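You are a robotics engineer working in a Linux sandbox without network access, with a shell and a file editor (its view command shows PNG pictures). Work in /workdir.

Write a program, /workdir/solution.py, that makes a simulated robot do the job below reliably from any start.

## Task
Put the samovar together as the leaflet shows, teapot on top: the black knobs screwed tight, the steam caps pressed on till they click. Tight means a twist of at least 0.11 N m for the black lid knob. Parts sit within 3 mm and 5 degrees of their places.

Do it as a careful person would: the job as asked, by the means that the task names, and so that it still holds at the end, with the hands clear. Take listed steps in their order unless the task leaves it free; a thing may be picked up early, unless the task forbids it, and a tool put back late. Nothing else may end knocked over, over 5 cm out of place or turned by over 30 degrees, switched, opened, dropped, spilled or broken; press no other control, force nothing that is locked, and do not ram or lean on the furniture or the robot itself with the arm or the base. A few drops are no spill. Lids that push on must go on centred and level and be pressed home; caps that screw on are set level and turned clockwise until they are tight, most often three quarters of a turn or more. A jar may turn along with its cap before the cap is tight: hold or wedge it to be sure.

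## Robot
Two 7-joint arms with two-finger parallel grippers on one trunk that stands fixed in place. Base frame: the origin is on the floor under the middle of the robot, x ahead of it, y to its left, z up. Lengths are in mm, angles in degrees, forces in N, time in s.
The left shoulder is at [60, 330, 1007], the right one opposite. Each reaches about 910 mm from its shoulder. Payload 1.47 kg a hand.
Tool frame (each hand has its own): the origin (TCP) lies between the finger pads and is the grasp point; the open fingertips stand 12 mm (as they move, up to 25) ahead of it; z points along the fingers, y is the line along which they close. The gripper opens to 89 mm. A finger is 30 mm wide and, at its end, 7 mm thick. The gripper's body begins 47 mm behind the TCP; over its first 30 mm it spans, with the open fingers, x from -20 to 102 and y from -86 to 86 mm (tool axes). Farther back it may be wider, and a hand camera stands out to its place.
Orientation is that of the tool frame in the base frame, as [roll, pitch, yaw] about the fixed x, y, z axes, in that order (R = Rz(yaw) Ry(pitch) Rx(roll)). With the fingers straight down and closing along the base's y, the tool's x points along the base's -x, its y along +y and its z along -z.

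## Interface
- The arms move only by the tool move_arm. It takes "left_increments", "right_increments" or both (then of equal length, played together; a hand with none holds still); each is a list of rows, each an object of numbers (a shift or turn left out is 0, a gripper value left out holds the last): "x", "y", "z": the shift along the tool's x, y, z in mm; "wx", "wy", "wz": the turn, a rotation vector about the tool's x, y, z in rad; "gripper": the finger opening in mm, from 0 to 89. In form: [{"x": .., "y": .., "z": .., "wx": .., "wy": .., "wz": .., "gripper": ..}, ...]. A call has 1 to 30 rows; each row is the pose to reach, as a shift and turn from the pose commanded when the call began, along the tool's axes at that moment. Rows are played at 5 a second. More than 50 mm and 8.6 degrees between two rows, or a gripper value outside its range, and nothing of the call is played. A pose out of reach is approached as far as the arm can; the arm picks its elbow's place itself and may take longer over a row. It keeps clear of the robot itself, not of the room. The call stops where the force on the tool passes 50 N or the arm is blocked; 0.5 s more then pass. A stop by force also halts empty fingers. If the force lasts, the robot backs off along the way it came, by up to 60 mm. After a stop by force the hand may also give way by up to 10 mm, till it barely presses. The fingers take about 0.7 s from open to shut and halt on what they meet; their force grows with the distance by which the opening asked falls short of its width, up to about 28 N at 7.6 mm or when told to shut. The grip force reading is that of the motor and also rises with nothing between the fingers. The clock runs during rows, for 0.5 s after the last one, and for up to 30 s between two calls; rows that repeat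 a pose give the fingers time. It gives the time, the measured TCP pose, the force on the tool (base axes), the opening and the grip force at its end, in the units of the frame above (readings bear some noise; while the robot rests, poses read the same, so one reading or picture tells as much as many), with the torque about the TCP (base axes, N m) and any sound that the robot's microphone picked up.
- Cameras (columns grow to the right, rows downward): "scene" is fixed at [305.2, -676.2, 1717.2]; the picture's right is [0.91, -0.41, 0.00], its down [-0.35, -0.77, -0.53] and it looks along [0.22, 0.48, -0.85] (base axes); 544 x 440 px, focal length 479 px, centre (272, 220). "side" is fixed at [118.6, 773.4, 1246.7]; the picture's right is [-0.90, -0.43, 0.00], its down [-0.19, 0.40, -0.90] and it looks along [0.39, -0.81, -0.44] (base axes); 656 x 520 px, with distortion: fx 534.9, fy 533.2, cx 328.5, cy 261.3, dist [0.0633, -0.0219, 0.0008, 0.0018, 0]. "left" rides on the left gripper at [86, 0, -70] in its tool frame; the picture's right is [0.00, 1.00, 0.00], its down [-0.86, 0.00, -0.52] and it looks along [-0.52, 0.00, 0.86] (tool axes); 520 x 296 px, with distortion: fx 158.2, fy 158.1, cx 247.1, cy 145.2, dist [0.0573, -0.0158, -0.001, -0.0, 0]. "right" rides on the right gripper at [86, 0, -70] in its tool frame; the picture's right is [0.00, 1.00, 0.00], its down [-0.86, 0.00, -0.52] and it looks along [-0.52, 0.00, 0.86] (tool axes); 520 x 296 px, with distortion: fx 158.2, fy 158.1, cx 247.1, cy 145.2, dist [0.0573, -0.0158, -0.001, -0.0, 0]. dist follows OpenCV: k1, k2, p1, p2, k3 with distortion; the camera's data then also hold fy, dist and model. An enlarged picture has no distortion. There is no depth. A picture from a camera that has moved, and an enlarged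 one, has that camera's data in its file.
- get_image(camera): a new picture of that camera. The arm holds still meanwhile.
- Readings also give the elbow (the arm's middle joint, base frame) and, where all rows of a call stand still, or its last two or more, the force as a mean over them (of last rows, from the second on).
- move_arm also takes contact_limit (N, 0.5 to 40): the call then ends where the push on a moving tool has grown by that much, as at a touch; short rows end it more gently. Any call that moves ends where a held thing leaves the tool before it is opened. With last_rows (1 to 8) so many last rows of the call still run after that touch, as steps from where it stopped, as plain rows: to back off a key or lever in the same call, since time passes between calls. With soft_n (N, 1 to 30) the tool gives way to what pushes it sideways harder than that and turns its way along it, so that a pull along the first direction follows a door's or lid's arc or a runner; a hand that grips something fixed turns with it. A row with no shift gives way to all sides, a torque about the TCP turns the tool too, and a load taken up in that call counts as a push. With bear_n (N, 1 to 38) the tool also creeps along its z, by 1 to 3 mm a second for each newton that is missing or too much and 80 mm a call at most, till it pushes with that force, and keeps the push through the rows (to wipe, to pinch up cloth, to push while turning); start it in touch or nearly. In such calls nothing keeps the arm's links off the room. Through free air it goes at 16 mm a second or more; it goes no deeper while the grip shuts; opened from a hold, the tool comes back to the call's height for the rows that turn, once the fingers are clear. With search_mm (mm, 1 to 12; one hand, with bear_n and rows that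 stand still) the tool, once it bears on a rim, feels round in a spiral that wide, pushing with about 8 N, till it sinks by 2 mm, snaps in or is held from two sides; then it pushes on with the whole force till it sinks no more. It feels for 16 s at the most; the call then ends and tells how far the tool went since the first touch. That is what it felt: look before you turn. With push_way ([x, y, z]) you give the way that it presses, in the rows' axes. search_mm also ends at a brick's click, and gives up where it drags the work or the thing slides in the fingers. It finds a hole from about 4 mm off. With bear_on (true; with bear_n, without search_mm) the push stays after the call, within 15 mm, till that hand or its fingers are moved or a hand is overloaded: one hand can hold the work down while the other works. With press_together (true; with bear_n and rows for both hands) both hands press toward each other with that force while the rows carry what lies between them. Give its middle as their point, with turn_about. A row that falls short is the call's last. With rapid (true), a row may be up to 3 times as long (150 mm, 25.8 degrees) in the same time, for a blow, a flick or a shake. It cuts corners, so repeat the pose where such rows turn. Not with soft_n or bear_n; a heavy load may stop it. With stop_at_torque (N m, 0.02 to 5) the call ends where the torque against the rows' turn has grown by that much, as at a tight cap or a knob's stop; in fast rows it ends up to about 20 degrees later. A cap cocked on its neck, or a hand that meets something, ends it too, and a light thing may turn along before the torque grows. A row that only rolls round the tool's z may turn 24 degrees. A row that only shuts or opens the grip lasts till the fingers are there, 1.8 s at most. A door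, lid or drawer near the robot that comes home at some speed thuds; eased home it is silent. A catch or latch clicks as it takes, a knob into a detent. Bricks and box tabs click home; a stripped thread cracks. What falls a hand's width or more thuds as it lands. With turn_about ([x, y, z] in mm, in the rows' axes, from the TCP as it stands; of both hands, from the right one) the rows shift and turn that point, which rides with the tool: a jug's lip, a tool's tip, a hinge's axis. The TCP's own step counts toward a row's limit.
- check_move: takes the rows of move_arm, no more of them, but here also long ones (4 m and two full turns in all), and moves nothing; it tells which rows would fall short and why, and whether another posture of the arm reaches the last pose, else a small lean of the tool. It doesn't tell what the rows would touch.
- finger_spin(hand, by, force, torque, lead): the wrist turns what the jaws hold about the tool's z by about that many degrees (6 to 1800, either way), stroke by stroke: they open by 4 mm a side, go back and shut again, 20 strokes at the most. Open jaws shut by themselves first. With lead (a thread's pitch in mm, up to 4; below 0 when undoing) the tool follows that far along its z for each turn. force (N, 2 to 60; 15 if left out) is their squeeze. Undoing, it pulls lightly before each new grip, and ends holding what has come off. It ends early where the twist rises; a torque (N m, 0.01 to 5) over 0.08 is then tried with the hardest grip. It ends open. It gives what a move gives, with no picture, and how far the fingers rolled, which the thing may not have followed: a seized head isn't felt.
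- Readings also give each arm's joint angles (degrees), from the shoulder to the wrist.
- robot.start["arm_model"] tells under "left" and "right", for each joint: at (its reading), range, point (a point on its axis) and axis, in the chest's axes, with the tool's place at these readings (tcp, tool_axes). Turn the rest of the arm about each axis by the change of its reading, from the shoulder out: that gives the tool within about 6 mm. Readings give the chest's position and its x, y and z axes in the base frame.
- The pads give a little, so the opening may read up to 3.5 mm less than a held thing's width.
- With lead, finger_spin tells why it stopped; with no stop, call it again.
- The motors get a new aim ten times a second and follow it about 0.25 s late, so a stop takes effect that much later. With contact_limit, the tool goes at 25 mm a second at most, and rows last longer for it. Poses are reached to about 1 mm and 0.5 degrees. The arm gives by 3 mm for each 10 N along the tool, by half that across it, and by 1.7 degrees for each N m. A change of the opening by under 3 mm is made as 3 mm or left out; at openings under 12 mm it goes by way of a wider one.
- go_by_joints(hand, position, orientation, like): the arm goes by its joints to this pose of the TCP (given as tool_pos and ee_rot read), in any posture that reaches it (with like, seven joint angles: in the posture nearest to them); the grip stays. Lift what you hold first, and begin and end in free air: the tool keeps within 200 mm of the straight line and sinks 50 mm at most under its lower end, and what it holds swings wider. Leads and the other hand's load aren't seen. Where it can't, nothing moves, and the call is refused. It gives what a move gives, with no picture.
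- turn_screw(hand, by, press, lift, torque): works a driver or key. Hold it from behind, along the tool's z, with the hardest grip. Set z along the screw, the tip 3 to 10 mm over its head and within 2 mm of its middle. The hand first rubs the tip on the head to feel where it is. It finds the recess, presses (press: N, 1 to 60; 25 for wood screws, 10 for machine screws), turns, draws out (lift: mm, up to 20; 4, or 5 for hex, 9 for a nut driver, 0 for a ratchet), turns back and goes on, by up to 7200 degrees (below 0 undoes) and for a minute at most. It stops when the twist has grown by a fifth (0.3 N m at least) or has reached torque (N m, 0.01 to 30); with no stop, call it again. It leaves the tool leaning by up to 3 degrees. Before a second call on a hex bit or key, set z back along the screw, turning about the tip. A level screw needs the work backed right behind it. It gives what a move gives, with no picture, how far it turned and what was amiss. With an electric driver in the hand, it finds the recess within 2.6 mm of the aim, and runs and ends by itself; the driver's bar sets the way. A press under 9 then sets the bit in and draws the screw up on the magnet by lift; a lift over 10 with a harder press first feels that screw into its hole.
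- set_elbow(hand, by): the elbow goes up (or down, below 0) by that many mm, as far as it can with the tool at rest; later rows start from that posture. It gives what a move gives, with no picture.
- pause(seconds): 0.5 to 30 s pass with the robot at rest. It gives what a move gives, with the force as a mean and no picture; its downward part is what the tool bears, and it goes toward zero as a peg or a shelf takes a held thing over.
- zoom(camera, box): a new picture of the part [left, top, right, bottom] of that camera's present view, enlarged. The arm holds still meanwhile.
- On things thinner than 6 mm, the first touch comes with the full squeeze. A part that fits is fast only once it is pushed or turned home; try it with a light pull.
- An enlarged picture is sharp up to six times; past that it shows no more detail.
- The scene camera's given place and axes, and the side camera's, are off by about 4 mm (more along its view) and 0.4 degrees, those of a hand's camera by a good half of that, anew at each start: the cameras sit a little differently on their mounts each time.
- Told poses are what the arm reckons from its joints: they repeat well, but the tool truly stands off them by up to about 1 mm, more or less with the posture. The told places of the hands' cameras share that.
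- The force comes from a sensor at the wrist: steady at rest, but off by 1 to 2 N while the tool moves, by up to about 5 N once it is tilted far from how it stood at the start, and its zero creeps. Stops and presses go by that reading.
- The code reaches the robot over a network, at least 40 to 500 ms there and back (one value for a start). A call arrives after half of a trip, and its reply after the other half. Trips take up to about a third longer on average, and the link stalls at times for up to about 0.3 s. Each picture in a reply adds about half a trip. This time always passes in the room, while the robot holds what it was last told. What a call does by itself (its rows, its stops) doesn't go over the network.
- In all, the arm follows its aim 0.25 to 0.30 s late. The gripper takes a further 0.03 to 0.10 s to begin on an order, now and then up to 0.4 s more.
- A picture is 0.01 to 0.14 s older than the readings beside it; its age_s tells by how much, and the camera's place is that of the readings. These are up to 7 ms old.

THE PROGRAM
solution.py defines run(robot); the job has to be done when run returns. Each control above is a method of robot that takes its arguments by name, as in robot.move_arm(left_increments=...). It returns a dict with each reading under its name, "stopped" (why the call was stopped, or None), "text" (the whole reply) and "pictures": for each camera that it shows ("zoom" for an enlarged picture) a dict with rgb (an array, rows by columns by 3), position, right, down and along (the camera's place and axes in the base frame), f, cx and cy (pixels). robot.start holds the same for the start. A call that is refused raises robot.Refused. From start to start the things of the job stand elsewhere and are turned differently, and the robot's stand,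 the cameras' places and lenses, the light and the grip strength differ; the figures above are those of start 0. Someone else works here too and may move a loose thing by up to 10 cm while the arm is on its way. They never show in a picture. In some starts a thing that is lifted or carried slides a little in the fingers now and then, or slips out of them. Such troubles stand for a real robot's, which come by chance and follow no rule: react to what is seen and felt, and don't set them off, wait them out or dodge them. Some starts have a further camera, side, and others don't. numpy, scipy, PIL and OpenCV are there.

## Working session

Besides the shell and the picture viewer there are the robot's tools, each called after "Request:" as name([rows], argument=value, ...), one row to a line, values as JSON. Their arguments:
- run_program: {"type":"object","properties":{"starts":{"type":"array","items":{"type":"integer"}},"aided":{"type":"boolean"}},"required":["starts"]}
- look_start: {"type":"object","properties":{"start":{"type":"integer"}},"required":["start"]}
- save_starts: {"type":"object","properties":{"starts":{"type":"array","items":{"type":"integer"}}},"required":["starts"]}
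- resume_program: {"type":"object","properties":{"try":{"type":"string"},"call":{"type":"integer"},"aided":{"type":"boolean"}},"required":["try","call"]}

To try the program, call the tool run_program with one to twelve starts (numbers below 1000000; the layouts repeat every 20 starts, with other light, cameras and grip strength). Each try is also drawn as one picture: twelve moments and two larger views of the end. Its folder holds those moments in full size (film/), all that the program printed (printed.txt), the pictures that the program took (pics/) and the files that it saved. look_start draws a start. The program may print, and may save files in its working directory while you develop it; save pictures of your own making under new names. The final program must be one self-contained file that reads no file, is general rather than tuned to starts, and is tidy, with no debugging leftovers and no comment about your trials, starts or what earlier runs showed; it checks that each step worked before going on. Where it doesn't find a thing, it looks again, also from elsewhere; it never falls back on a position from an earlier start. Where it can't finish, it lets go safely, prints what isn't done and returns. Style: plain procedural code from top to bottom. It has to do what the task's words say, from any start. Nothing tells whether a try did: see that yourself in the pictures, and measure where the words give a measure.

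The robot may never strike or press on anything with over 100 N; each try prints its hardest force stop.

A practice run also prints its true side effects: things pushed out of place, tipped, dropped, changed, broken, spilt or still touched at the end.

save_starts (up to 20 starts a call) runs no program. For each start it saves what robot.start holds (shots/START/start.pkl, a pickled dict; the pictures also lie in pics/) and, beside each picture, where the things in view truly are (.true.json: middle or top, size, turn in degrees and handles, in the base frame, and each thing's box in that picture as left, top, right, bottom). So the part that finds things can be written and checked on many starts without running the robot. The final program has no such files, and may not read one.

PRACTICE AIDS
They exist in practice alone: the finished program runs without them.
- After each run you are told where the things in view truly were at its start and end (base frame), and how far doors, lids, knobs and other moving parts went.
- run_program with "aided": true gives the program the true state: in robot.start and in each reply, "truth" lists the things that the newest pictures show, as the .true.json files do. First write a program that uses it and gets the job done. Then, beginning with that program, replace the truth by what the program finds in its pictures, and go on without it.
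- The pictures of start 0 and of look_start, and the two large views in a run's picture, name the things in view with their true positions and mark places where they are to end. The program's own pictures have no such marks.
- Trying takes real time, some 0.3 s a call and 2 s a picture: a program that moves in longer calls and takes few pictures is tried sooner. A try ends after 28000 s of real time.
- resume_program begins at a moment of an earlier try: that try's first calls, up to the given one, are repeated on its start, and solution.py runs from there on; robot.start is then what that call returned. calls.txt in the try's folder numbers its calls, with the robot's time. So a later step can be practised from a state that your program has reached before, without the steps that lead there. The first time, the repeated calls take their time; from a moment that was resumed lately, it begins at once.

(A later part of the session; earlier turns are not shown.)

```bash
cd /workdir; cat dev/y_job.py dev/i_fasten.py; cat test/m7.py; cat test/plan.py
```

```text
# ---------------------------------------------------------------- the job

def step(name, host, seat, entry, guides, mouth, span, side=None, way=UP, peek=0, near=4, beyond=6, play=0,
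         fasten=None):
    """A step of the leaflet: a part goes on its host. Places and directions are in the host's frame.

    seat, entry, way: where it ends, how far it slides to get there, and the way back out
    guides, mouth, span: the parts that lead it in, and where and how widely to look at those
    side, peek: the side for the camera, and how far to move on to see past the part
    near, beyond, play: how near to its seat it has to get, how far past that to aim, how far it may be set aside
    fasten: what makes it fast there
    """
    return SimpleNamespace(**locals())


ON_LID, CHIMNEY = ("lid", "knob", "cap"), ("tube", "basket")
LEAFLET = [
    step("plug", "boiler", TAP_AT @ shift(z=75.6) @ turn(z=90), 24, ("boiler",), (-108, 0, 95), 30, side=180),
    step("pan", "boiler", shift(0, -34.4, 13.2) @ turn(z=-90), 84, ("boiler",), (0, -53, 22), 40, way=(0, -1, 0),
         near=8, beyond=1, fasten=fasten_pan),
    step("tube", "boiler", shift(z=70), 105, ("boiler",), (0, 0, 140), 50),
    step("basket", "tube", shift(z=45), 100, ("tube",), (0, 0, 145), 30),
    step("lid", "boiler", shift(z=168), 59, CHIMNEY, (0, 0, 227), 28, peek=75, near=3),
    *[step("knob", "lid", stud @ shift(z=11.3), 10, ON_LID, (0, 0, 15), 66, bearing(stud[:2, 3]), near=6.2,
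           fasten=fasten_knob) for stud in STUDS],
    *[step("cap", "lid", vent @ shift(z=11.3), 8, ON_LID, (0, 0, 15), 66, bearing(vent[:2, 3]), near=6.2,
           fasten=fasten_cap) for vent in VENTS],
    step("crown", "lid", shift(z=30), 29, CHIMNEY, (0, 0, 55), 28, peek=35),
    step("teapot", "crown", shift(z=36) @ turn(z=90), 14, ("crown",), (0, 0, 45), 45, play=0.8),
    step("strainer", "teapot", shift(z=29), 34, ("teapot",), (0, 0, 55), 42, play=0.9),
    step("teapot lid", "strainer", shift(z=37), 7, ("teapot", "strainer"), (0, 0, 35), 42, near=3.5,
         play=0.5),
]
# The order in which things are looked for: those that are easy to tell apart come first.
THINGS = ("leaflet", "boiler", "lid", "teapot", "tube", "crown", "pan", "basket", "strainer", "teapot lid", "ring",
          "plug", "knob", "knob", "cap", "cap")
MISHAPS = 6


def loose(name):
    """A part of that name that is still to be fitted; upright ones first."""
    parts = [thing for thing in accounted() if thing.name == name and not thing.fitted]
    if not parts:
        raise Trouble("it is not to be found")
    return min(parts, key=lambda thing: lean(thing.pose) > 10)


def goal_of(task):
    """A step in the base frame."""
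    host = fitted(task.host).pose
    goal = SimpleNamespace(step=task, **vars(task))
    goal.pose, goal.mouth, goal.way = host @ task.seat, place(host, task.mouth), host[:3, :3] @ task.way
    if task.name == "lid":
        goal.pose[:2, 3] = goal.mouth[:2] = fitted("tube").pose[:2, 3]
    if task.name == "teapot":
        goal.pose[:3, :3] = (cell.boiler.pose @ task.seat)[:3, :3]
    if task.side is not None:
        goal.side = task.side + bearing(host[:3, 0])
    return goal


def relay(move):
    """Take a part from one place on the table to another."""
    arm, thing = move.arm, move.thing
    take(move)
    lift(arm, thing, thing.pose @ move.grip.away)
    set_down(arm, move.end)
    if lean(move.start) > 10:
        examine(thing, True)


def mount_part(move):
    """Put a part in its seat, fasten it and check it. One that is there already is turned, fastened or seated anew."""
    arm, thing, goal = move.arm, move.thing, move.goal
    take(move)
    offset = thing.pose[:3, 3] - move.end[:3, 3]
    if not thing.seated and length(offset) < 4:
        if SYMMETRY[thing.name] == ROUND and not goal.fasten:
            move.end = min(alike(thing.name, move.end), key=lambda pose: length(difference(thing.pose, pose)[3:]))
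        play(arm, [move.end @ inverse(arm.hold)] * 2, contact_limit=8)
    elif not (thing.seated and goal.fasten):
        to_go = goal.entry + 15 - offset @ goal.way
        engaged = length(np.cross(offset, goal.way)) < 8 and to_go > 15
        lift(arm, thing, drawn_out(goal, arm.aim, to_go) if engaged else thing.pose @ move.grip.away)
        seat = slide_home(arm, goal, move.end)
        move.end = raised(seat, move.end[2, 3] - seat[2, 3])
    thing.pose, thing.seated, arm.load, arm.way_out = move.end, True, None, [backed(arm.aim, 40)]
    if goal.fasten:
        goal.fasten(arm, thing, goal)
    let_go(arm)
    inspect(arm, thing)
    thing.fitted = True


def lower(arm):
    """Lower what the fingers have caught until it touches something, and let it go there."""
    play(arm, [raised(arm.pose, cell.table - arm.pose[2, 3])], 8, contact_limit=3)
    fingers(arm, arm.opening + 8)
    arm.way_out = None
    play(arm, [backed(arm.aim, 60)], contact_limit=12)


def free_hand(move):
    """Back the working hand out of where it is, put back what it still holds, and park it."""
    arm = cell.working
    if arm is None:
        return
    order("pause", seconds=1)
    if arm.load and (arm.knocked or not max(arm.shut - 5, 3) < arm.opening < arm.shut + 5):
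        if arm.opening > 3:
            lower(arm)
        arm.load.missing, arm.load, cell.fell = True, None, True
    if arm.way_out:
        if not arm.load and 3 < arm.opening < arm.grip.slack - 2:
            fingers(arm, arm.grip.slack)
        if play(arm, arm.way_out, contact_limit=12)["stopped"] and arm.load:
            arm.load.seated = True
            let_go(arm)
    if arm.load:
        set_down(arm, way_down(arm) if aloft(arm.load.name, move.start) else move.start)
    park(arm)


def recover(move, goal):
    """After a mishap see where everything is now. A lifted part that is nowhere to be seen may be in its seat."""
    free_hand(move)
    if not (move and move.thing.seated):
        search(goal=goal)
    if move and move.thing.missing and move.thing.lifted and move.goal.host:
        move.thing.missing, move.thing.seated = False, True


def do_step(task):
    """Bring a part to its place, through whatever goes wrong on the way. Tells whether it got there."""
    move, mishaps, upset = None, 0, False
    for _ in range(3 * MISHAPS):
        try:
            if upset:
                recover(move, goal_of(task))
                upset = False
            if not (move and move.thing.seated):
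                move = next_move(loose(task.name), goal_of(task))
            if move.goal.host:
                mount_part(move)
                return True
            relay(move)
        except Trouble as trouble:
            print(f"Trouble with the {PARTS[task.name].title}: {trouble}")
            mishaps, upset = mishaps + 1, True
            if mishaps > MISHAPS:
                break
    give_up(move)
    return False


def check_plug():
    """What falls may hit the tap plug. If that has been turned out of true, it no longer counts as fitted."""
    arm, plug, cell.fell = cell.working, cell.plug, False
    cloud = place(plug.pose, CLOUDS["plug"])
    if overlook(arm, cloud.mean(0), 200, 0):
        poses = [plug.pose @ turn(z=angle) for angle in range(0, 180, 15)]
        pose, share = best_fit(look_at(arm, cloud), SHAPES["plug"], poses, (2, 2, 1.5, 1, 1, 6), screens(arm, plug), 5)
        if share > 0.5 and abs(wrap(difference(goal_of(LEAFLET[0]).pose, pose)[5], 180)) > 5:
            plug.pose, plug.fitted, plug.seated = pose, False, False


def give_up(move):
    """Put down what is held, if need be right where it is."""
    arm = cell.working
    if not succeeds(lambda: free_hand(move), 1) and arm.load:
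        succeeds(lambda: lower(arm), 1)
        arm.load = None


def set_up(robot):
    start = robot.start
    cell.robot, cell.working, cell.table, cell.heard, cell.fell = robot, None, TABLE_HEIGHT, "", False
    cell.things = [SimpleNamespace(name=name, pose=None, missing=True, lifted=False, seated=False,
                                   fitted=name == "boiler") for name in THINGS]
    cell.leaflet, cell.boiler, cell.plug = (cell.things[THINGS.index(name)] for name in ("leaflet", "boiler", "plug"))
    cell.arms = {hand: SimpleNamespace(hand=hand, side=side, load=None, way_out=None, shunned=[])
                 for hand, side in (("left", 1), ("right", -1))}
    note(start)
    for hand, arm in cell.arms.items():
        arm.shoulder = np.array(start["chest position"]) + start["arm_model"][hand]["point"][0]
        arm.aim, arm.lens = arm.pose, start["pictures"][hand]
        arm.mount = inverse(arm.pose) @ camera_pose(arm.lens)


def succeeds(action, times):
    """Try something up to so many times. Tells whether it worked."""
    for _ in range(times):
        try:
            action()
            return True
        except Trouble as trouble:
            print(f"Trouble: {trouble}")
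    return False


def assemble(robot):
    set_up(robot)
    left = list(LEAFLET)
    if succeeds(get_bearings, 3):
        while left and do_step(left[0]):
            left.pop(0)
            if cell.fell and succeeds(check_plug, 1) and not cell.plug.fitted:
                left.insert(0, LEAFLET[0])
    succeeds(lambda: cell.working and park(cell.working), 2)
    if left:
        print("Not done: " + ", ".join(PARTS[task.name].title for task in left))
    else:
        print("Done: the samovar is put together.")


# ---------------------------------------------------------------- screwing and pressing

TIGHT = 0.16
PITCH = 1.0


def swing_room(arm, point, sense):
    """How far the hand can swing round a knob one way before the fingers get near the chimney."""
    cloud = np.vstack([place(thing.pose, surface(SHAPES[thing.name], 2)) for thing in others() if thing.fitted])
    near = cloud[np.linalg.norm(cloud - point, axis=1) < 110]
    balls = np.column_stack([near, np.zeros(len(near))])
    for angle in range(4, 68, 4):
        poses = [raised(swung(arm.aim, point, sense * angle), height) for height in (0, -3)]
        if any(strain(arm, pose) == np.inf or arm_gap(arm, pose, opening, balls) < 2
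               for pose in poses for opening in (arm.grip.width, arm.grip.slack)):
            break
    return sense * (angle - 4)


def screw_tight(arm):
    """Turn the knob in the fingers clockwise, stroke by stroke, until the wrist feels that it is tight: against
    what it felt before the stroke, and against what it feels there once the fingers are open."""
    def stroke(start, end, press):
        angles = np.linspace(start, end, int(abs(end - start) / 8) + 2)[1:]
        depths = press + (turned + (start - angles).clip(0)) * PITCH / 360
        return [swung(raised(middle, -depth), point, each) for each, depth in zip(angles, depths)]

    def twist():
        return arm.torque[2] + np.cross(arm.pose[:3, 3] - point, arm.force)[2] / 1000

    middle, point = arm.pose, (arm.pose @ arm.hold)[:3, 3]
    first, last = swing_room(arm, point, 1), swing_room(arm, point, -1)
    angle, turned, careful, unloaded = 0.0, 0.0, 0, twist()
    while turned < 1500 and first - last > 10:
        if careful > 0:
            play(arm, stroke(angle, angle - 3, 0) * 2)
            careful -= 1
        elif play(arm, stroke(angle, last, 0.4), stop_at_torque=0.06)["stopped"]:
            careful = 3
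        now, loaded = difference(middle, arm.pose)[5], twist()
        angle, turned = now, turned + angle - now
        if loaded - unloaded > 0.05:
            careful = 3
        if loaded - unloaded >= TIGHT or angle - last < 2:
            fingers(arm, arm.grip.slack)
            if loaded - max(unloaded, twist() - 0.02) >= TIGHT:
                return
            glide(arm, *stroke(angle, first, 0))
            angle, unloaded = first, twist()
            fingers(arm, 0)
            if abs(arm.opening - arm.grip.width) > 4:
                raise Trouble("it left the fingers")
    raise Trouble("it does not get tight")


def lid_error():
    """By how much the lid has to be turned to stand square to the boiler."""
    return wrap(bearing(cell.boiler.pose[:3, 0]) - bearing(fitted("lid").pose[:3, 0]), 180)


def square_lid(arm, handle, goal):
    """Lead the lid back square to the boiler, by a part that is fast on it and between the fingers."""
    handle.fitted = True
    try:
        for _ in range(4):
            fingers(arm, arm.grip.slack)
            sight(arm, goal)
            if abs(lid_error()) < 0.8:
                return
            back = swung(np.eye(4), fitted("lid").pose[:3, 3], np.clip(lid_error(), -6, 6))
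            fingers(arm, 0)
            play(arm, [back @ arm.aim] * 3, contact_limit=10)
            for thing in cell.things:
                if thing.fitted and thing.name in goal.guides:
                    thing.pose = back @ thing.pose
    finally:
        handle.fitted = False


def fasten_knob(arm, knob, goal):
    """Tightening a knob turns the lid a little."""
    screw_tight(arm)
    square_lid(arm, knob, goal)


def fasten_cap(arm, cap, goal):
    """Press the cap in the fingers until it clicks; failing that, press it with the shut fingertips."""
    for depth in (9, 14):
        if "snap" not in cell.heard:
            play(arm, [raised(cap.pose, -depth) @ inverse(arm.hold)], 1.5, contact_limit=24)
            play(arm, [raised(arm.pose, 1)])
    if "snap" in cell.heard and abs(lid_error()) > 2:
        square_lid(arm, cap, goal)
    if "snap" not in cell.heard:
        let_go(arm)
        top = place(cap.pose, (0, 0, HEIGHTS["cap"]))
        touch = shift(*top - place(arm.aim, (0, 0, fingertip(0)))) @ arm.aim
        glide(arm, raised(touch, 16), opening=0)
        play(arm, [raised(touch, -12)], 2, contact_limit=26)
        glide(arm, raised(touch, 8))
    if "snap" not in cell.heard and seen_pose(arm, cap)[2, 3] > cap.pose[2, 3] + 0.7:
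        raise Trouble("it does not click")


def fasten_pan(arm, pan, goal):
    """The boiler gives way easily: let the pan settle, see how far it really is in, and push it on."""
    for _ in range(4):
        fingers(arm, arm.grip.slack)
        sight(arm, goal)
        pan.pose = goal_of(goal.step).pose
        short = (seen_pose(arm, pan)[:3, 3] - pan.pose[:3, 3]) @ goal.way
        if short < 1:
            return
        fingers(arm, 0)
        play(arm, [drawn_out(goal, arm.aim, -short - 1.5)] * 2, contact_limit=5)
import traceback
FROM=None
def run(robot):
    robot=Proxy(robot); DEV.t0=time.time()
    try:
        if FROM:
            global get_bearings,set_up,LEAFLET
            load_state(robot,FROM[0]); get_bearings=lambda:None; set_up=lambda r:None; del LEAFLET[:FROM[1]]
        assemble(robot); print('real %.0f'%(time.time()-DEV.t0))
    except Exception as e: open('error.txt','w').write(traceback.format_exc()); print('ERROR',repr(e)[:200])
    pickle.dump(DEV.views,open('views.pkl','wb')); pickle.dump(DEV.joints,open('joints.pkl','wb'))
"""plan.py layout... ; env SEED shuffles parts by up to 10 cm; plans and routes, no robot"""
import os
exec(open('dev/load.py').read())
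LOW=[]
def glide(arm,*corners,opening=None,**o):
    if opening is not None: arm.opening=opening
    arm.pose=arm.aim=corners[-1]; arm.joints=np.zeros(7); arm.joints[6]=arm.side*to_polar(arm,arm.pose)[3]
def raise_elbow(arm): pass
HIGH=[]
_fr=free_route
def free_route(arm,goal,opening):
    t=time.time(); r=_fr(arm,goal,opening); b=scenery(arm.load); g=min(free_gap(arm,p,opening,b) for p in r[:-1] or r)
    if arm.load and os.environ.get('V'): print('   ',arm.load.name,len(r),'gap %.0f'%g,' '.join('%d/%d'%(place(p@arm.hold,CLOUDS[arm.load.name])[:,2].min()-cell.table,from_edge(p[:3,3])) for p in r[::2]))
    LOW.append((g,time.time()-t)); return r
def act(m):
    arm,th,grip=m.arm,m.thing,m.grip; th.pose=m.start; arm.grip=grip
    travel(arm,th.pose@grip.over,grip.wide)
    arm.load,arm.hold=th,inverse(grip.pose); glide(arm,th.pose@grip.away,opening=grip.width)
    if m.goal.host: travel(arm,peeking(m.goal,drawn_out(m.goal,m.end,m.goal.entry+15)@grip.pose))
    else: travel(arm,raised(m.end,LIFT)@grip.pose)
    th.pose=m.end; arm.load=None
    glide(arm,backed(m.end@grip.pose,length(grip.near[:3,3]-grip.pose[:3,3])+25),opening=grip.slack)
def shuffle(rng,things):
    for th in things:
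        for _ in range(50):
            a=rng.uniform(0,6.28); r=rng.uniform(40,100); p=shift(r*np.cos(a),r*np.sin(a))@th.pose
            c=place(p,CLOUDS[th.name])
            if cKDTree(scenery(th)[:,:2]).query(c[:,:2])[0].min()>12 and over_table(p[:3,3],50) and p[0,3]<cell.top[1,0]-90: th.pose=p; break
def load(s):
    set_up(SimpleNamespace(start=pickle.load(open(f'shots/{s}/start.pkl','rb'))))
    things_from(shot_truth(s))
    for a in cell.arms.values(): cell.working=a; glide(a,from_polar(a,np.array([380,50*a.side,cell.table+360,0,0,0])),opening=89)
if __name__=='__main__':
  for s in map(int,sys.argv[1:]):
    load(s); out=[]; t0=time.time(); LOW.clear()
    if os.environ.get('SEED'): shuffle(np.random.default_rng(s+100*int(os.environ['SEED'])),[t for t in cell.things if t.name in PARTS])
    for task in LEAFLET[:int(os.environ.get("N",13))]:
        c=[t for t in cell.things if t.name==task.name and not t.fitted]
        goal=goal_of(task)
        if c:
            th=c[0]
            for k in range(6):
                try: p=next_move(th,goal)
                except Trouble: out.append(task.name+':NONE'); break
                if p.goal is not goal: out.append(f"{p.thing.name}:{p.arm.hand[0]}{np.degrees(np.arcsin(p.grip.pose[2,0])):.0f}"+'->%d,%d'%tuple(p.end[:2,3]-cell.boiler.pose[:2,3]))
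                try: act(p)
                except Trouble as e:
                    out.append(f'{p.thing.name}:ROUTE'+('+' if p.arm.load else '')); p.arm.load=None; p.thing.pose=p.start
                    glide(p.arm,from_polar(p.arm,np.array([380,50*p.arm.side,cell.table+360,0,0,0])))
                    if sum('ROUTE' in o for o in out)>1: break
                    continue
                if p.goal is goal: break
            else: out.append(task.name+':LOOP')
        else: th=SimpleNamespace(name=task.name); cell.things.append(th); out.append(task.name+':unseen')
        th.pose=goal.pose; th.fitted=True
    print(s,cell.boiler.pose[:2,3].round(),' '.join(out),'| gap %.0f slowest %.0fs all %.0fs'%(min(g for g,t in LOW),max(t for g,t in LOW),time.time()-t0),flush=True)
```

```bash
cd /workdir; cat dev/hooks.py show.sh; cat /tmp/sub.py; ls runs | tail -20; ls runs/043* | head -40
```

```text
# ---- development hooks
import os,builtins
LOG=open('log.txt','w',buffering=1)
def print(*a):
    builtins.print(*a,file=LOG)
    if str(a[0]).startswith(('ERROR','Not done','Trouble','Done')): builtins.print(str(a[0])[:110],*a[1:])
DEV=SimpleNamespace(joints=[],n=0,calls=0,views=[],truth=[],label='')
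STD={'stopped','text','pictures','truth','time_s','chest position','chest axes'}
class Proxy:
    def __init__(s,r): s.r=r; s.start=r.start; s.Refused=r.Refused
    def __getattr__(s,name):
        f=getattr(s.r,name)
        def g(**kw):
            r=f(**kw); DEV.calls+=1; DEV.last=r
            if r.get('truth') is not None and name in('zoom','get_image'): DEV.truth=r['truth']
            if 'left_tool_pos' in r:
                h='left' if 'left_increments' in kw or kw.get('hand')=='left' else 'right' if 'right_increments' in kw or kw.get('hand')=='right' else (cell.working.hand if cell.working else 'left')
                DEV.joints.append((DEV.calls,name,h,r[h+'_tool_pos'],r[h+'_ee_rot'],r[h+'_joint angles'],r[h+'_elbow'],r['time_s']))
                rows=kw.get(h+'_increments',[]); opt={k:v for k,v in kw.items() if 'incr' not in k}
                extra={k:v for k,v in r.items() if k not in STD and not k.startswith(('head pan','left_','right_','left j','right j','stopped in'))}
                if opt.get('seconds')==0.5: pass
                elif name!='zoom' and set(opt)-{'stop_at_torque'} or r['stopped'] or extra or name!='move_arm' and name!='zoom':
                    print(f"    #{DEV.calls} t{r['time_s']:.0f} {name} {h} n{len(rows)} {opt} p{r[h+'_tool_pos']} F{r.get(h+'_mean force',r[h+'_contact_force'])} T{r[h+'_torque']} o{r[h+'_opening']} g{r[h+'_grip_force']}",(r['stopped'] or '').split('; the commanded')[0].replace('the force on the tool changed by as much as was asked','touch')[:200],extra or '',*([r[h+'_joint angles'],r[h+'_elbow']] if name=='set_elbow' else []))
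            return r
        return g
_fit=fit; _bf=best_fit
def strip(view): return {k:v for k,v in view.items() if k not in('slopes','edge maps','kinds','arm')}|{'hand name':view['arm'].hand,'tint':view['arm'].tint}
def log_fit(who,view,solids,pose,p,share,screens):
    DEV.n+=1; d=difference(pose,p)
    print(f"  fit{DEV.n} #{DEV.calls} {who} {DEV.label} share {share:.2f} d{d} -> {desc(p)}")
    overlay(view,[(solids,p,screens)],1,f"{DEV.n} {who} {DEV.label} {share:.2f}").save(f'fit{DEV.n:03d}.jpg',quality=88)
    DEV.views.append((DEV.n,who,DEV.label,strip(view),pose,p,cell.working.pose if cell.working else None))
def fit(view,solids,pose,freedom,screens=(),search=0.0,about=None):
    p,share=_fit(view,solids,pose,freedom,screens,search,about)
    who=sys._getframe(1).f_code.co_name
    if who not in('fit_mount','<listcomp>','<genexpr>'): log_fit(who,view,solids,pose,p,share,screens)
    return p,share
def best_fit(view,solids,poses,*a):
    p,share=_bf(view,solids,poses,*a); who=sys._getframe(1).f_code.co_name
    if who!='fit_spin' or len(poses)>1: log_fit(who,view,solids,poses[0],p,share,a[1])
    return p,share
_lf=look_for
def look_for(thing,views,fallen=False):
    t=time.time(); _lf(thing,views,fallen); print('  look_for',thing.name,len(views),fallen,'NONE' if thing.missing else desc(thing.pose)+' L%.0f'%lean(thing.pose),'%.0fs'%(time.time()-t))
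    if len(views)<3 and views:
        DEV.n+=1; sheet([overlay(v,[] if thing.missing else [(SHAPES[thing.name],thing.pose)],1,f'{DEV.n} examine') for v in views],f'fit{DEV.n:03d}.jpg')
        DEV.views.append((DEV.n,'examine',thing.name,[strip(v) for v in views],thing.pose,[(t.name,t.pose) for t in accounted(thing)],cell.top))
_ts=take_stock
def take_stock(views,fallen):
    before=[(t.name,t.pose,t.missing,t.fitted,t.seated) for t in cell.things]
    _ts(views,fallen); DEV.n+=1; print(f'  stock{DEV.n} #{DEV.calls} missing',[t.name for t in cell.things if t.missing])
    sheet([overlay(v,[(SHAPES[t.name],t.pose) for t in accounted()],1) for v in views[-8:]],f'fit{DEV.n:03d}.jpg',1570)
    DEV.views.append((DEV.n,'stock',fallen,[strip(v) for v in views],before,cell.top,None))
_take=take
def take(move):
    DEV.label=move.thing.name; print('STEP',move.thing.name,'final' if move.goal.host else 'relay','seated'*move.thing.seated,move.arm.hand,desc(move.start@move.grip.pose),desc(move.end@move.grip.pose),move.arm.joints.round(),'real %.0f'%(time.time()-DEV.t0))
    _take(move)
_ds=do_step
def do_step(task):
    i=[t is task for t in LEAFLET].index(True); save_state(i); r=_ds(task); show_truth(task.name); return r
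_rec=recover
def recover(move,goal):
    print('  recover #%d'%DEV.calls); _rec(move,goal)
_fa=find_aloft
def find_aloft(name,views,goal,known):
    t=time.time(); p=_fa(name,views,goal,known); DEV.n+=1
    print(f'  aloft{DEV.n} #{DEV.calls}',name,len(views),'NONE' if p is None else desc(inverse(cell.boiler.pose)@p)+' L%.0f'%lean(p),'%.0fs'%(time.time()-t)); show_truth(name)
    solids=[item for thing in known if thing.fitted for item in posed(SHAPES[thing.name],thing.pose)]
    sheet([overlay(v,[] if p is None else [(SHAPES[name],p,solids)],1,f'{DEV.n} aloft {name}') for v in views],f'fit{DEV.n:03d}.jpg')
    DEV.views.append((DEV.n,'aloft',name,[strip(v) for v in views],p,[(t.name,t.pose,t.fitted) for t in known],(cell.top,cell.table,cell.boiler.pose,{k:v for k,v in vars(goal).items() if k not in('step','fasten')})))
    return p
_st=screw_tight
def screw_tight(arm):
    n=DEV.calls; _st(arm); print('  tight after',DEV.calls-n,'calls',arm.torque,arm.force)
def save_state(tag):
    st={k:v for k,v in vars(cell).items() if k!='robot'}
    pickle.dump((st,DEV.calls),open(f'state_{tag}.pkl','wb')); print(f'  == state {tag} at call {DEV.calls}')
def load_state(robot,path):
    st,DEV.calls=pickle.load(open(path,'rb')); vars(cell).update(st); cell.robot=robot; cell.heard=''; note(robot.start)
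def show_truth(*names):
    for t in DEV.truth:
        if NAMES.get(t['name']) in names: print('     truth',NAMES[t['name']],t['centre'],'yaw',t['yaw'],'tilt',t['tilt'],t['foot_top_z'])
_fm=fit_mount
def fit_mount(views,boiler):
    m,p,s=_fm(views,boiler); print('  fit_mount',len(views),'views share %.2f'%s,difference(np.eye(4),m),desc(p))
    DEV.views.append((0,'mount','',[strip(view) for view in views],m,p,None))
    return m,p,s
_ca=caught
def caught(arm,goal,hanging):
    z=arm.pose[2,3]; f=(hanging-steady_force(arm))@goal.way; r=_ca(arm,goal,hanging); print(f'  caught {goal.name} {r} pull {f:.2f} lowered {z-arm.pose[2,3]:.1f}'); return r
#!/bin/bash
# show.sh run [from-pattern [to-pattern]]
f=$(ls -d /workdir/runs/$1*)/log.txt
sed -n "/${2:-.}/,/${3:-NEVERMATCH}/p" $f | grep -v "move_arm.* {} p" | cut -c1-${W:-200}
def sub(f,a,b,n=1):
    s=open(f).read(); assert s.count(a)>=1,(f,a); open(f,'w').write(s.replace(a,b) if n==0 else s.replace(a,b,n))
def cut(f,a,b,new):
    "replace from a up to (not including) b"
    s=open(f).read(); i=s.index(a); j=s.index(b,i+1) if b else len(s); open(f,'w').write(s[:i]+new+s[j:])
041_start152
041_start153
041_start154
041_start155
042_start147
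042_start154
042_start156
042_start157
043_start158
043_start159
043_start160
043_start161
043_start162
043_start163
043_start164
043_start165
043_start166
043_start167
043_start168
043_start169
runs/043_start158:
calls.txt
film
film.png
fit001.jpg
fit002.jpg
fit003.jpg
fit004.jpg
fit005.jpg
fit006.jpg
fit007.jpg
fit008.jpg
fit009.jpg
fit010.jpg
fit011.jpg
fit012.jpg
fit013.jpg
fit014.jpg
fit015.jpg
fit016.jpg
fit017.jpg
fit018.jpg
fit019.jpg
fit020.jpg
fit021.jpg
fit022.jpg
fit023.jpg
fit024.jpg
fit025.jpg
fit026.jpg
fit027.jpg
fit028.jpg
fit029.jpg
fit030.jpg
fit031.jpg
fit032.jpg
fit033.jpg
fit034.jpg
fit035.jpg
fit036.jpg
```

```bash
cd /workdir; grep -n "Trouble\|recover\|force" runs/043_start168/log.txt | cut -c1-260 | head -30; echo; grep -n "Trouble" runs/043_start160/log.txt | cut -c1-200
```

```text
51:Trouble with the ash pan: the right hand fell short
52:  recover #173
54:    #175 t353 move_arm right n2 {'contact_limit': 12} p[580.7, -319.2, 787.3] F[0.3, 0.3, 1.1] T[-0.03, 0.07, 0.08] o32.0 g0.2 stopped in row 1 (right hand): the force on the tool passed its limit at 60 N (the readings are from after the stop) {'stops so fa

78:Trouble with the charcoal basket: the samovar is not where it was
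209:Trouble with the teapot lid: it is not where it was
```

```bash
cd /workdir; cat dev/f_look.py
```

```text
# ---------------------------------------------------------------- looking

SPINS = (0, 45, -45)
# Each view of the boiler: the turn from the arm's heading, the slant, the distance and the tool's tilt.
BOILER_VIEWS = ((-145, 50, 230, -30), (-100, 5, 200, 30), (-50, 35, 230, -20), (0, 0, 200, 35), (45, 10, 290, 0),
                (95, 45, 230, -25), (140, 0, 200, 25))


def camera_pose(picture):
    pose = shift(*picture["position"])
    pose[:3, :3] = np.column_stack([picture["right"], picture["down"], picture["along"]])
    pose[:3, :3] = Rotation.from_matrix(pose[:3, :3]).as_matrix()
    return pose


def hand_solids(arm):
    return [block("grey", box[0:2], box[2:4], box[4:6], arm.pose) for box in hand_boxes(arm.opening)[:9]]


def zoomed(arm, box):
    picture = cell.robot.zoom(camera=arm.hand, box=[int(round(edge)) for edge in box])["pictures"]["zoom"]
    return dict(picture, arm=arm, tool=arm.pose, camera=arm.pose @ arm.mount, hand=hand_solids(arm))


def look_at(arm, points, margin=12.0):
    """An enlarged picture from a hand's camera that takes in the points."""
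    whole = dict(arm.lens, camera=arm.pose @ arm.mount)
    pixels, depth = project(whole, points)
    size = np.array(whole["rgb"].shape[1::-1], float)
    border = margin * whole["f"] / max(np.median(depth), 50)
    low, high = (pixels.min(0) - border).clip(0, size), (pixels.max(0) + border).clip(0, size)
    half = size / 2 * np.clip(((high - low) / size).max(), 1 / 6, 0.9)
    middle = ((low + high) / 2).clip(half, size - half)
    return zoomed(arm, (*(middle - half), *(middle + half)))


def screens(arm, *without):
    """What may stand between a hand's camera and the things that it looks at."""
    result = hand_solids(arm)
    for thing in others(*without):
        if not thing.missing:
            result += posed(SHAPES[thing.name], arm.pose @ arm.hold if thing is arm.load else thing.pose)
    return result


def viewpoint(point, azimuth, slant, distance, tilt=0.0):
    """The tool pose whose camera sees a point from an azimuth, slanted off the vertical."""
    eye = shift(*point) @ turn(z=azimuth) @ turn(y=slant) @ shift(z=distance)
    return shift(*eye[:3, 3]) @ downward(azimuth, tilt) @ shift(-86, 0, 70)


def cheapest(options, further, patience=5):
    """Of (cost, item) pairs the best one, once further(item) -> (cost, result) is added."""
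    best = np.inf, None
    for cost, item in sorted(options, key=lambda option: option[0]):
        if cost >= best[0] or patience == 0:
            break
        more, result = further(item)
        patience -= more < np.inf
        if cost + more < best[0]:
            best = cost + more, result
    return best


def overlook(arm, point, height, spin, slant=0):
    """Bring a hand's camera to look down on a point, about as asked. Tells whether there was room for that."""
    azimuth, balls, options = bearing(point - arm.shoulder) + spin, scenery(), []
    for rise, angle in product((0, 50, 100), range(-40, 36, 5)):
        pose = viewpoint(point, azimuth, angle, (height + rise) / np.cos(np.radians(angle)), 15 - angle)
        options.append((strain(arm, pose) + abs(abs(angle) - slant) / 6 + rise / 10, pose))
    pose = cheapest(options, lambda pose: (0 if free_gap(arm, pose, WIDEST, balls) > 20 else np.inf, pose))[1]
    if pose is not None:
        travel(arm, pose, WIDEST)
    return pose is not None


def survey(spin):
    """Pictures of the whole table from above; each hand takes its own half."""
    views = []
    for arm in sorted(cell.arms.values(), key=lambda arm: arm is not cell.working):
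        for back, out in ((445, 150), (145, 150), (220, 450), (445, 450)):
            point = np.array([cell.top[1, 0] - back, cell.top[:, 1].mean() + arm.side * out, cell.table])
            if overlook(arm, point, 430, spin, 15 if spin else 0):
                views.append(zoomed(arm, (arm.lens["cx"] - 147, 0, arm.lens["cx"] + 147, 167)))
    return views


def accounted(*without):
    return [thing for thing in others(*without) if not thing.missing]


def under_boiler(name, pose):
    return length((place(pose, CLOUDS[name].mean(0)) - cell.boiler.pose[:3, 3])[:2]) < 68


def look_for(thing, views, fallen=False):
    """Find a thing in the views and note its pose; what is fitted to the boiler has gone along with that."""
    riders = [other for other in others() if thing is cell.boiler and other.fitted and other is not thing]
    hints = [] if thing.missing else [thing.pose]
    pose = find(thing.name, views, accounted(thing, *riders), fallen and thing.name in PARTS, hints)
    thing.missing = pose is None or thing.name in PARTS and under_boiler(thing.name, pose)
    if not thing.missing:
        for rider in riders:
            rider.pose = pose @ inverse(thing.pose) @ rider.pose
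        thing.pose = pose


def examine(thing, fallen):
    """Look at a part closely from two sides, to settle how it lies."""
    cloud = place(thing.pose, CLOUDS[thing.name])
    arm = cell.arms["left" if cloud[:, 1].mean() > 0 else "right"]
    views = [look_at(arm, cloud, 35) for spin in (-45, 45) if overlook(arm, cloud.mean(0), 200, spin, 30)]
    if views:
        look_for(thing, views, fallen)


def take_stock(views, fallen):
    """See whether the things on the table are where they were, and find those that are not."""
    for thing in accounted():
        if thing is cell.boiler or not (thing.fitted or thing.seated):
            known = accounted(thing)
            thing.missing = not judge(scenes_of(views, known), thing.name, thing.pose, 3, known)[1]
    sought = [thing for thing in cell.things if thing.missing]
    for thing in sought:
        look_for(thing, views, fallen)
    for thing in sought:
        if not thing.missing and thing.name in PARTS and (fallen or thing.name in ("lid", "teapot")):
            examine(thing, fallen)


def look_aloft(thing, goal):
    """Look for a part on and in the samovar, from three sides; keep clear of where it may stick up."""
    middle = np.r_[cell.boiler.pose[:2, 3], max(goal.mouth[2], cell.table + 150)]
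    arm, rim = cell.arms["left" if middle[1] > 0 else "right"], np.vstack([middle + ring(85, 0, 20), goal.mouth])
    last, thing.pose = thing.pose, drawn_out(goal, goal.pose, goal.entry)
    views = [look_at(arm, rim, 20) for spin in (0, -60, 60) if overlook(arm, middle, 190, spin, 25)]
    pose = find_aloft(thing.name, views, goal, accounted(thing)) if len(views) > 1 else None
    thing.pose, thing.missing = last if pose is None else pose, pose is None


def lost():
    return [thing for thing in cell.things if thing.missing and thing.name in PARTS]


def search(spins=SPINS, goal=None):
    """Look over the table, if need be from other sides too, until every part is accounted for. One that has been
    lifted may have come down near its goal on the samovar, so look there as well."""
    views = []
    for spin in spins:
        views += survey(spin)
        take_stock(views, True)
        for thing in lost():
            if goal and thing.lifted:
                look_aloft(thing, goal)
        if not lost():
            return


def calibrate(arm):
    """Look at the boiler from all sides to learn how the hand's camera sits, and where the boiler is."""
    boiler, views, balls = cell.boiler, [], scenery()
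    middle = place(boiler.pose, [0, 0, 165])
    heading = bearing(middle - arm.shoulder)
    for offset in (0, 15):
        for spin, slant, distance, tilt in BOILER_VIEWS:
            poses = [viewpoint(middle, heading + spin + offset, slant - lack, distance, tilt * scale + lack)
                     for scale in (1, 0.6, 0.2) for lack in (0, 12, -12, 24, -24, 36)]
            poses = [pose for pose in poses if strain(arm, pose) < 30 and free_gap(arm, pose, WIDEST, balls) > 20]
            if poses:
                travel(arm, poses[0], WIDEST)
                views.append(look_at(arm, place(boiler.pose, CLOUDS["boiler"][CLOUDS["boiler"][:, 2] > 60]), 5))
        correction, pose, share = fit_mount(views, boiler.pose)
        if len(views) > 4 and share > 0.66:
            break
    if share < 0.45:
        raise Trouble(f"the {arm.hand} camera did not get a good look at the boiler")
    arm.mount, cell.table = arm.mount @ correction, pose[2, 3]
    boiler.pose = tap_turn([dict(view, camera=view["camera"] @ correction) for view in views], pose)


def get_bearings():
    """Find the table, the leaflet and the boiler, set the cameras right by the boiler, then find the parts."""
    views = [dict(arm.lens, arm=arm, camera=camera_pose(arm.lens)) for arm in cell.arms.values()]
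    for view in views:
        view["arm"].tint = table_tint([view])
    measure_table(views)
    park(cell.arms["right"])
    views = []
    for spin in SPINS:
        views += survey(spin)
        for arm in cell.arms.values():
            arm.tint = table_tint([view for view in views if view["arm"] is arm])
        measure_table(views)
        for thing in cell.leaflet, cell.boiler:
            look_for(thing, views)
        if len(accounted()) == 2:
            break
    if cell.boiler.missing:
        raise Trouble("the boiler is not to be found")
    for arm in sorted(cell.arms.values(), key=lambda arm: arm is not cell.working):
        calibrate(arm)
    cell.leaflet.missing = True
    take_stock([dict(view, camera=view["tool"] @ view["arm"].mount) for view in views], False)
    if any(thing.missing for thing in cell.things):
        search(SPINS[1:])
```

```bash
cd /workdir; sed -n 40,75p runs/043_start168/log.txt | cut -c1-330; sed -n 168,180p runs/043_start168/calls.txt | cut -c1-260
```

```text
  caught plug False pull -0.67 lowered 0.0
  fit8 #145 seen_pose plug share 0.75 d[-0.44 -0.19  0.63 -0.07  0.04 -0.19] -> [438.2 -10.4 816.5 | az 89.7 lean 0.1]
  == state 1 at call 145
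STEP strainer relay  right [561.6 -369.1 798.1 | az 8.0 lean 0.0] [481.6 -449.1 798.1 | az 8.0 lean 0.0] [-35. -19. -12. 114.  -4.  85.   4.] real 469
  fit9 #155 locate strainer share 0.88 d[-0.5   0.6  -0.14  0.    0.    0.  ] -> [561.1 -368.5 740.1 | az 8.0 lean 0.0]
    #157 t326 move_arm right n2 {'contact_limit': 3} p[560.8, -368.9, 798.6] F[0.3, 0.1, 0.3] T[-0.02, 0.05, 0.01] o68.8 g0.1  
  fit10 #160 check_hold strainer share 0.94 d[ 0.07  0.21 -0.07  0.07 -0.04  0.  ] -> [561.2 -367.6 783.8 | az 8.0 lean 0.2]
  fit11 #162 check_hold strainer share 0.92 d[ 0.01  0.01  0.05 -0.01  0.03 -0.  ] -> [480.9 -449.7 786.1 | az 8.0 lean 0.2]
    #164 t336 move_arm right n5 {'contact_limit': 2} p[482.1, -449.2, 798.9] F[0.4, -0.2, 0.3] T[0.01, 0.03, 0.02] o52.8 g27.8 stopped in row 5 (right hand): touch 
STEP pan final  right [575.8 -300.7 768.1 | az 93.2 lean 62.0] [546.5 -109.6 781.3 | az 89.9 lean 62.0] [-18.   5.   2. 134.  -1.  41. -23.] real 505
  fit12 #171 locate pan share 0.79 d[-1.22 -0.97 -0.1   0.    0.    0.1 ] -> [571.0 -237.0 740.1 | az -86.7 lean 0.0]
Trouble with the ash pan: the right hand fell short
  recover #173
    #174 t352 pause right n0 {'seconds': 1} p[580.0, -318.7, 789.3] F[-0.78, 3.3, 47.87] T[-1.75, 2.37, -0.15] o33.2 g3.9  
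    #175 t353 move_arm right n2 {'contact_limit': 12} p[580.7, -319.2, 787.3] F[0.3, 0.3, 1.1] T[-0.03, 0.07, 0.08] o32.0 g0.2 stopped in row 1 (right hand): the force on the tool passed its limit at 60 N (the readings are from after the stop) {'stops so far': '1, the hardest at 60 N'}
    #176 t355 move_arm right n7 {} p[529.0, -437.1, 871.0] F[0.2, 0.0, -0.2] T[0.02, 0.05, 0.05] o32.0 g0.1  {'stops so far': '1, the hardest at 60 N'}
    #177 t357 move_arm right n2 {} p[530.4, -437.4, 872.7] F[0.1, 0.1, 0.1] T[-0.02, 0.01, 0.03] o32.0 g0.1  {'stops so far': '1, the hardest at 60 N'}
    #178 t359 move_arm right n7 {} p[457.0, -529.9, 958.2] F[0.3, -0.3, 0.1] T[0.02, 0.06, 0.05] o32.0 g0.0  {'stops so far': '1, the hardest at 60 N'}
    #179 t361 move_arm right n6 {} p[383.3, -585.0, 1029.9] F[0.3, -0.1, 0.0] T[0.01, 0.05, 0.02] o32.0 g0.0  {'stops so far': '1, the hardest at 60 N'}
    #180 t363 move_arm right n6 {} p[304.3, -620.8, 1100.3] F[0.3, -0.1, -0.1] T[0.0, 0.06, 0.01] o32.0 g0.0  {'stops so far': '1, the hardest at 60 N'}
    #181 t365 move_arm left n7 {} p[402.0, 460.8, 1093.3] F[0.1, -0.2, -0.1] T[0.02, 0.02, -0.02] o88.8 g0.3  {'stops so far': '1, the hardest at 60 N'}
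    #182 t368 move_arm left n6 {} p[414.0, 310.8, 1086.4] F[0.2, -0.1, 0.0] T[0.02, 0.04, -0.01] o88.8 g0.0  {'stops so far': '1, the hardest at 60 N'}
    #183 t370 move_arm left n6 {} p[365.9, 174.7, 1079.7] F[0.2, 0.3, 0.2] T[-0.03, 0.03, -0.03] o88.8 g0.1  {'stops so far': '1, the hardest at 60 N'}
    #185 t372 move_arm left n6 {} p[511.1, 154.8, 1080.1] F[0.4, 0.4, -0.3] T[-0.06, 0.04, -0.04] o88.8 g0.1  {'stops so far': '1, the hardest at 60 N'}
    #186 t374 move_arm left n6 {} p[661.4, 162.4, 1080.9] F[0.2, 0.3, 0.2] T[-0.06, 0.04, -0.04] o88.8 g0.1  {'stops so far': '1, the hardest at 60 N'}
    #188 t377 move_arm left n6 {} p[639.6, 307.0, 1080.4] F[0.0, 0.2, -0.1] T[-0.04, -0.01, -0.03] o88.8 g0.0  {'stops so far': '1, the hardest at 60 N'}
    #189 t379 move_arm left n6 {} p[585.7, 432.6, 1080.5] F[0.2, 0.0, -0.1] T[0.0, 0.01, -0.02] o88.8 g0.1  {'stops so far': '1, the hardest at 60 N'}
    #191 t381 move_arm left n5 {} p[472.5, 435.3, 1080.4] F[0.2, -0.1, -0.2] T[0.02, 0.02, -0.01] o88.8 g0.0  {'stops so far': '1, the hardest at 60 N'}
    #192 t383 move_arm left n5 {} p[362.2, 425.3, 1080.3] F[0.3, -0.3, -0.4] T[0.04, 0.02, 0.0] o88.8 g0.0  {'stops so far': '1, the hardest at 60 N'}
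    #194 t386 move_arm left n5 {} p[349.7, 523.4, 1090.7] F[0.2, -0.4, -0.1] T[0.05, 0.03, -0.01] o88.8 g0.0  {'stops so far': '1, the hardest at 60 N'}
    #195 t387 move_arm left n5 {} p[304.4, 621.4, 1100.2] F[0.2, -0.3, -0.2] T[0.05, 0.02, -0.01] o88.8 g0.1  {'stops so far': '1, the hardest at 60 N'}
    #196 t390 move_arm right n7 {} p[398.9, -464.0, 1092.7] F[0.2, -0.1, 0.0] T[-0.01, 0.04, 0.0] o88.8 g0.0  {'stops so far': '1, the hardest at 60 N'}
    #197 t392 move_arm right n6 {} p[411.4, -317.4, 1087.1] F[0.2, -0.1, -0.2] T[0.02, 0.03, 0.02] o88.8 g0.0  {'stops so far': '1, the hardest at 60 N'}
    #198 t393 set_elbow right n0 {'hand': 'right', 'by': 6.973506463314379} p[411.3, -317.5, 1086.8] F[0.2, 0.0, -0.1] T[0.0, 0.02, 0.01] o88.8 g0.1  {'stops so far': '1, the hardest at 60 N'} [-19.0, -34.8, 15.3, 130.0, 10.4, 73.8, -9.7] [-53.9, -276.0, 1276.0]
    #199 t395 move_arm right n6 {} p[364.8, -182.8, 1080.5] F[0.3, -0.1, -0.2] T[0.01, 0.04, 0.03] o88.8 g0.2  {'stops so far': '1, the hardest at 60 N'}
    #200 t396 set_elbow right n0 {'hand': 'right', 'by': 11.429772539340775} p[365.0, -183.1, 1080.4] F[0.2, -0.3, -0.1] T[0.04, 0.04, 0.02] o88.8 g0.0  {'stops so far': '1, the hardest at 60 N'} [6.2, -41.3, 13.6, 136.8, 11.9, 69.3, -10.8] [-95.0, -335.1, 1261.1]
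168 342.6 s move_arm
169 344.9 s move_arm
170 346.7 s move_arm
171 347.0 s zoom
172 348.8 s move_arm
173 350.2 s move_arm
174 352.0 s pause
175 353.1 s move_arm
176 355.4 s move_arm
177 356.7 s move_arm
178 359.0 s move_arm
179 361.1 s move_arm
180 363.1 s move_arm
```

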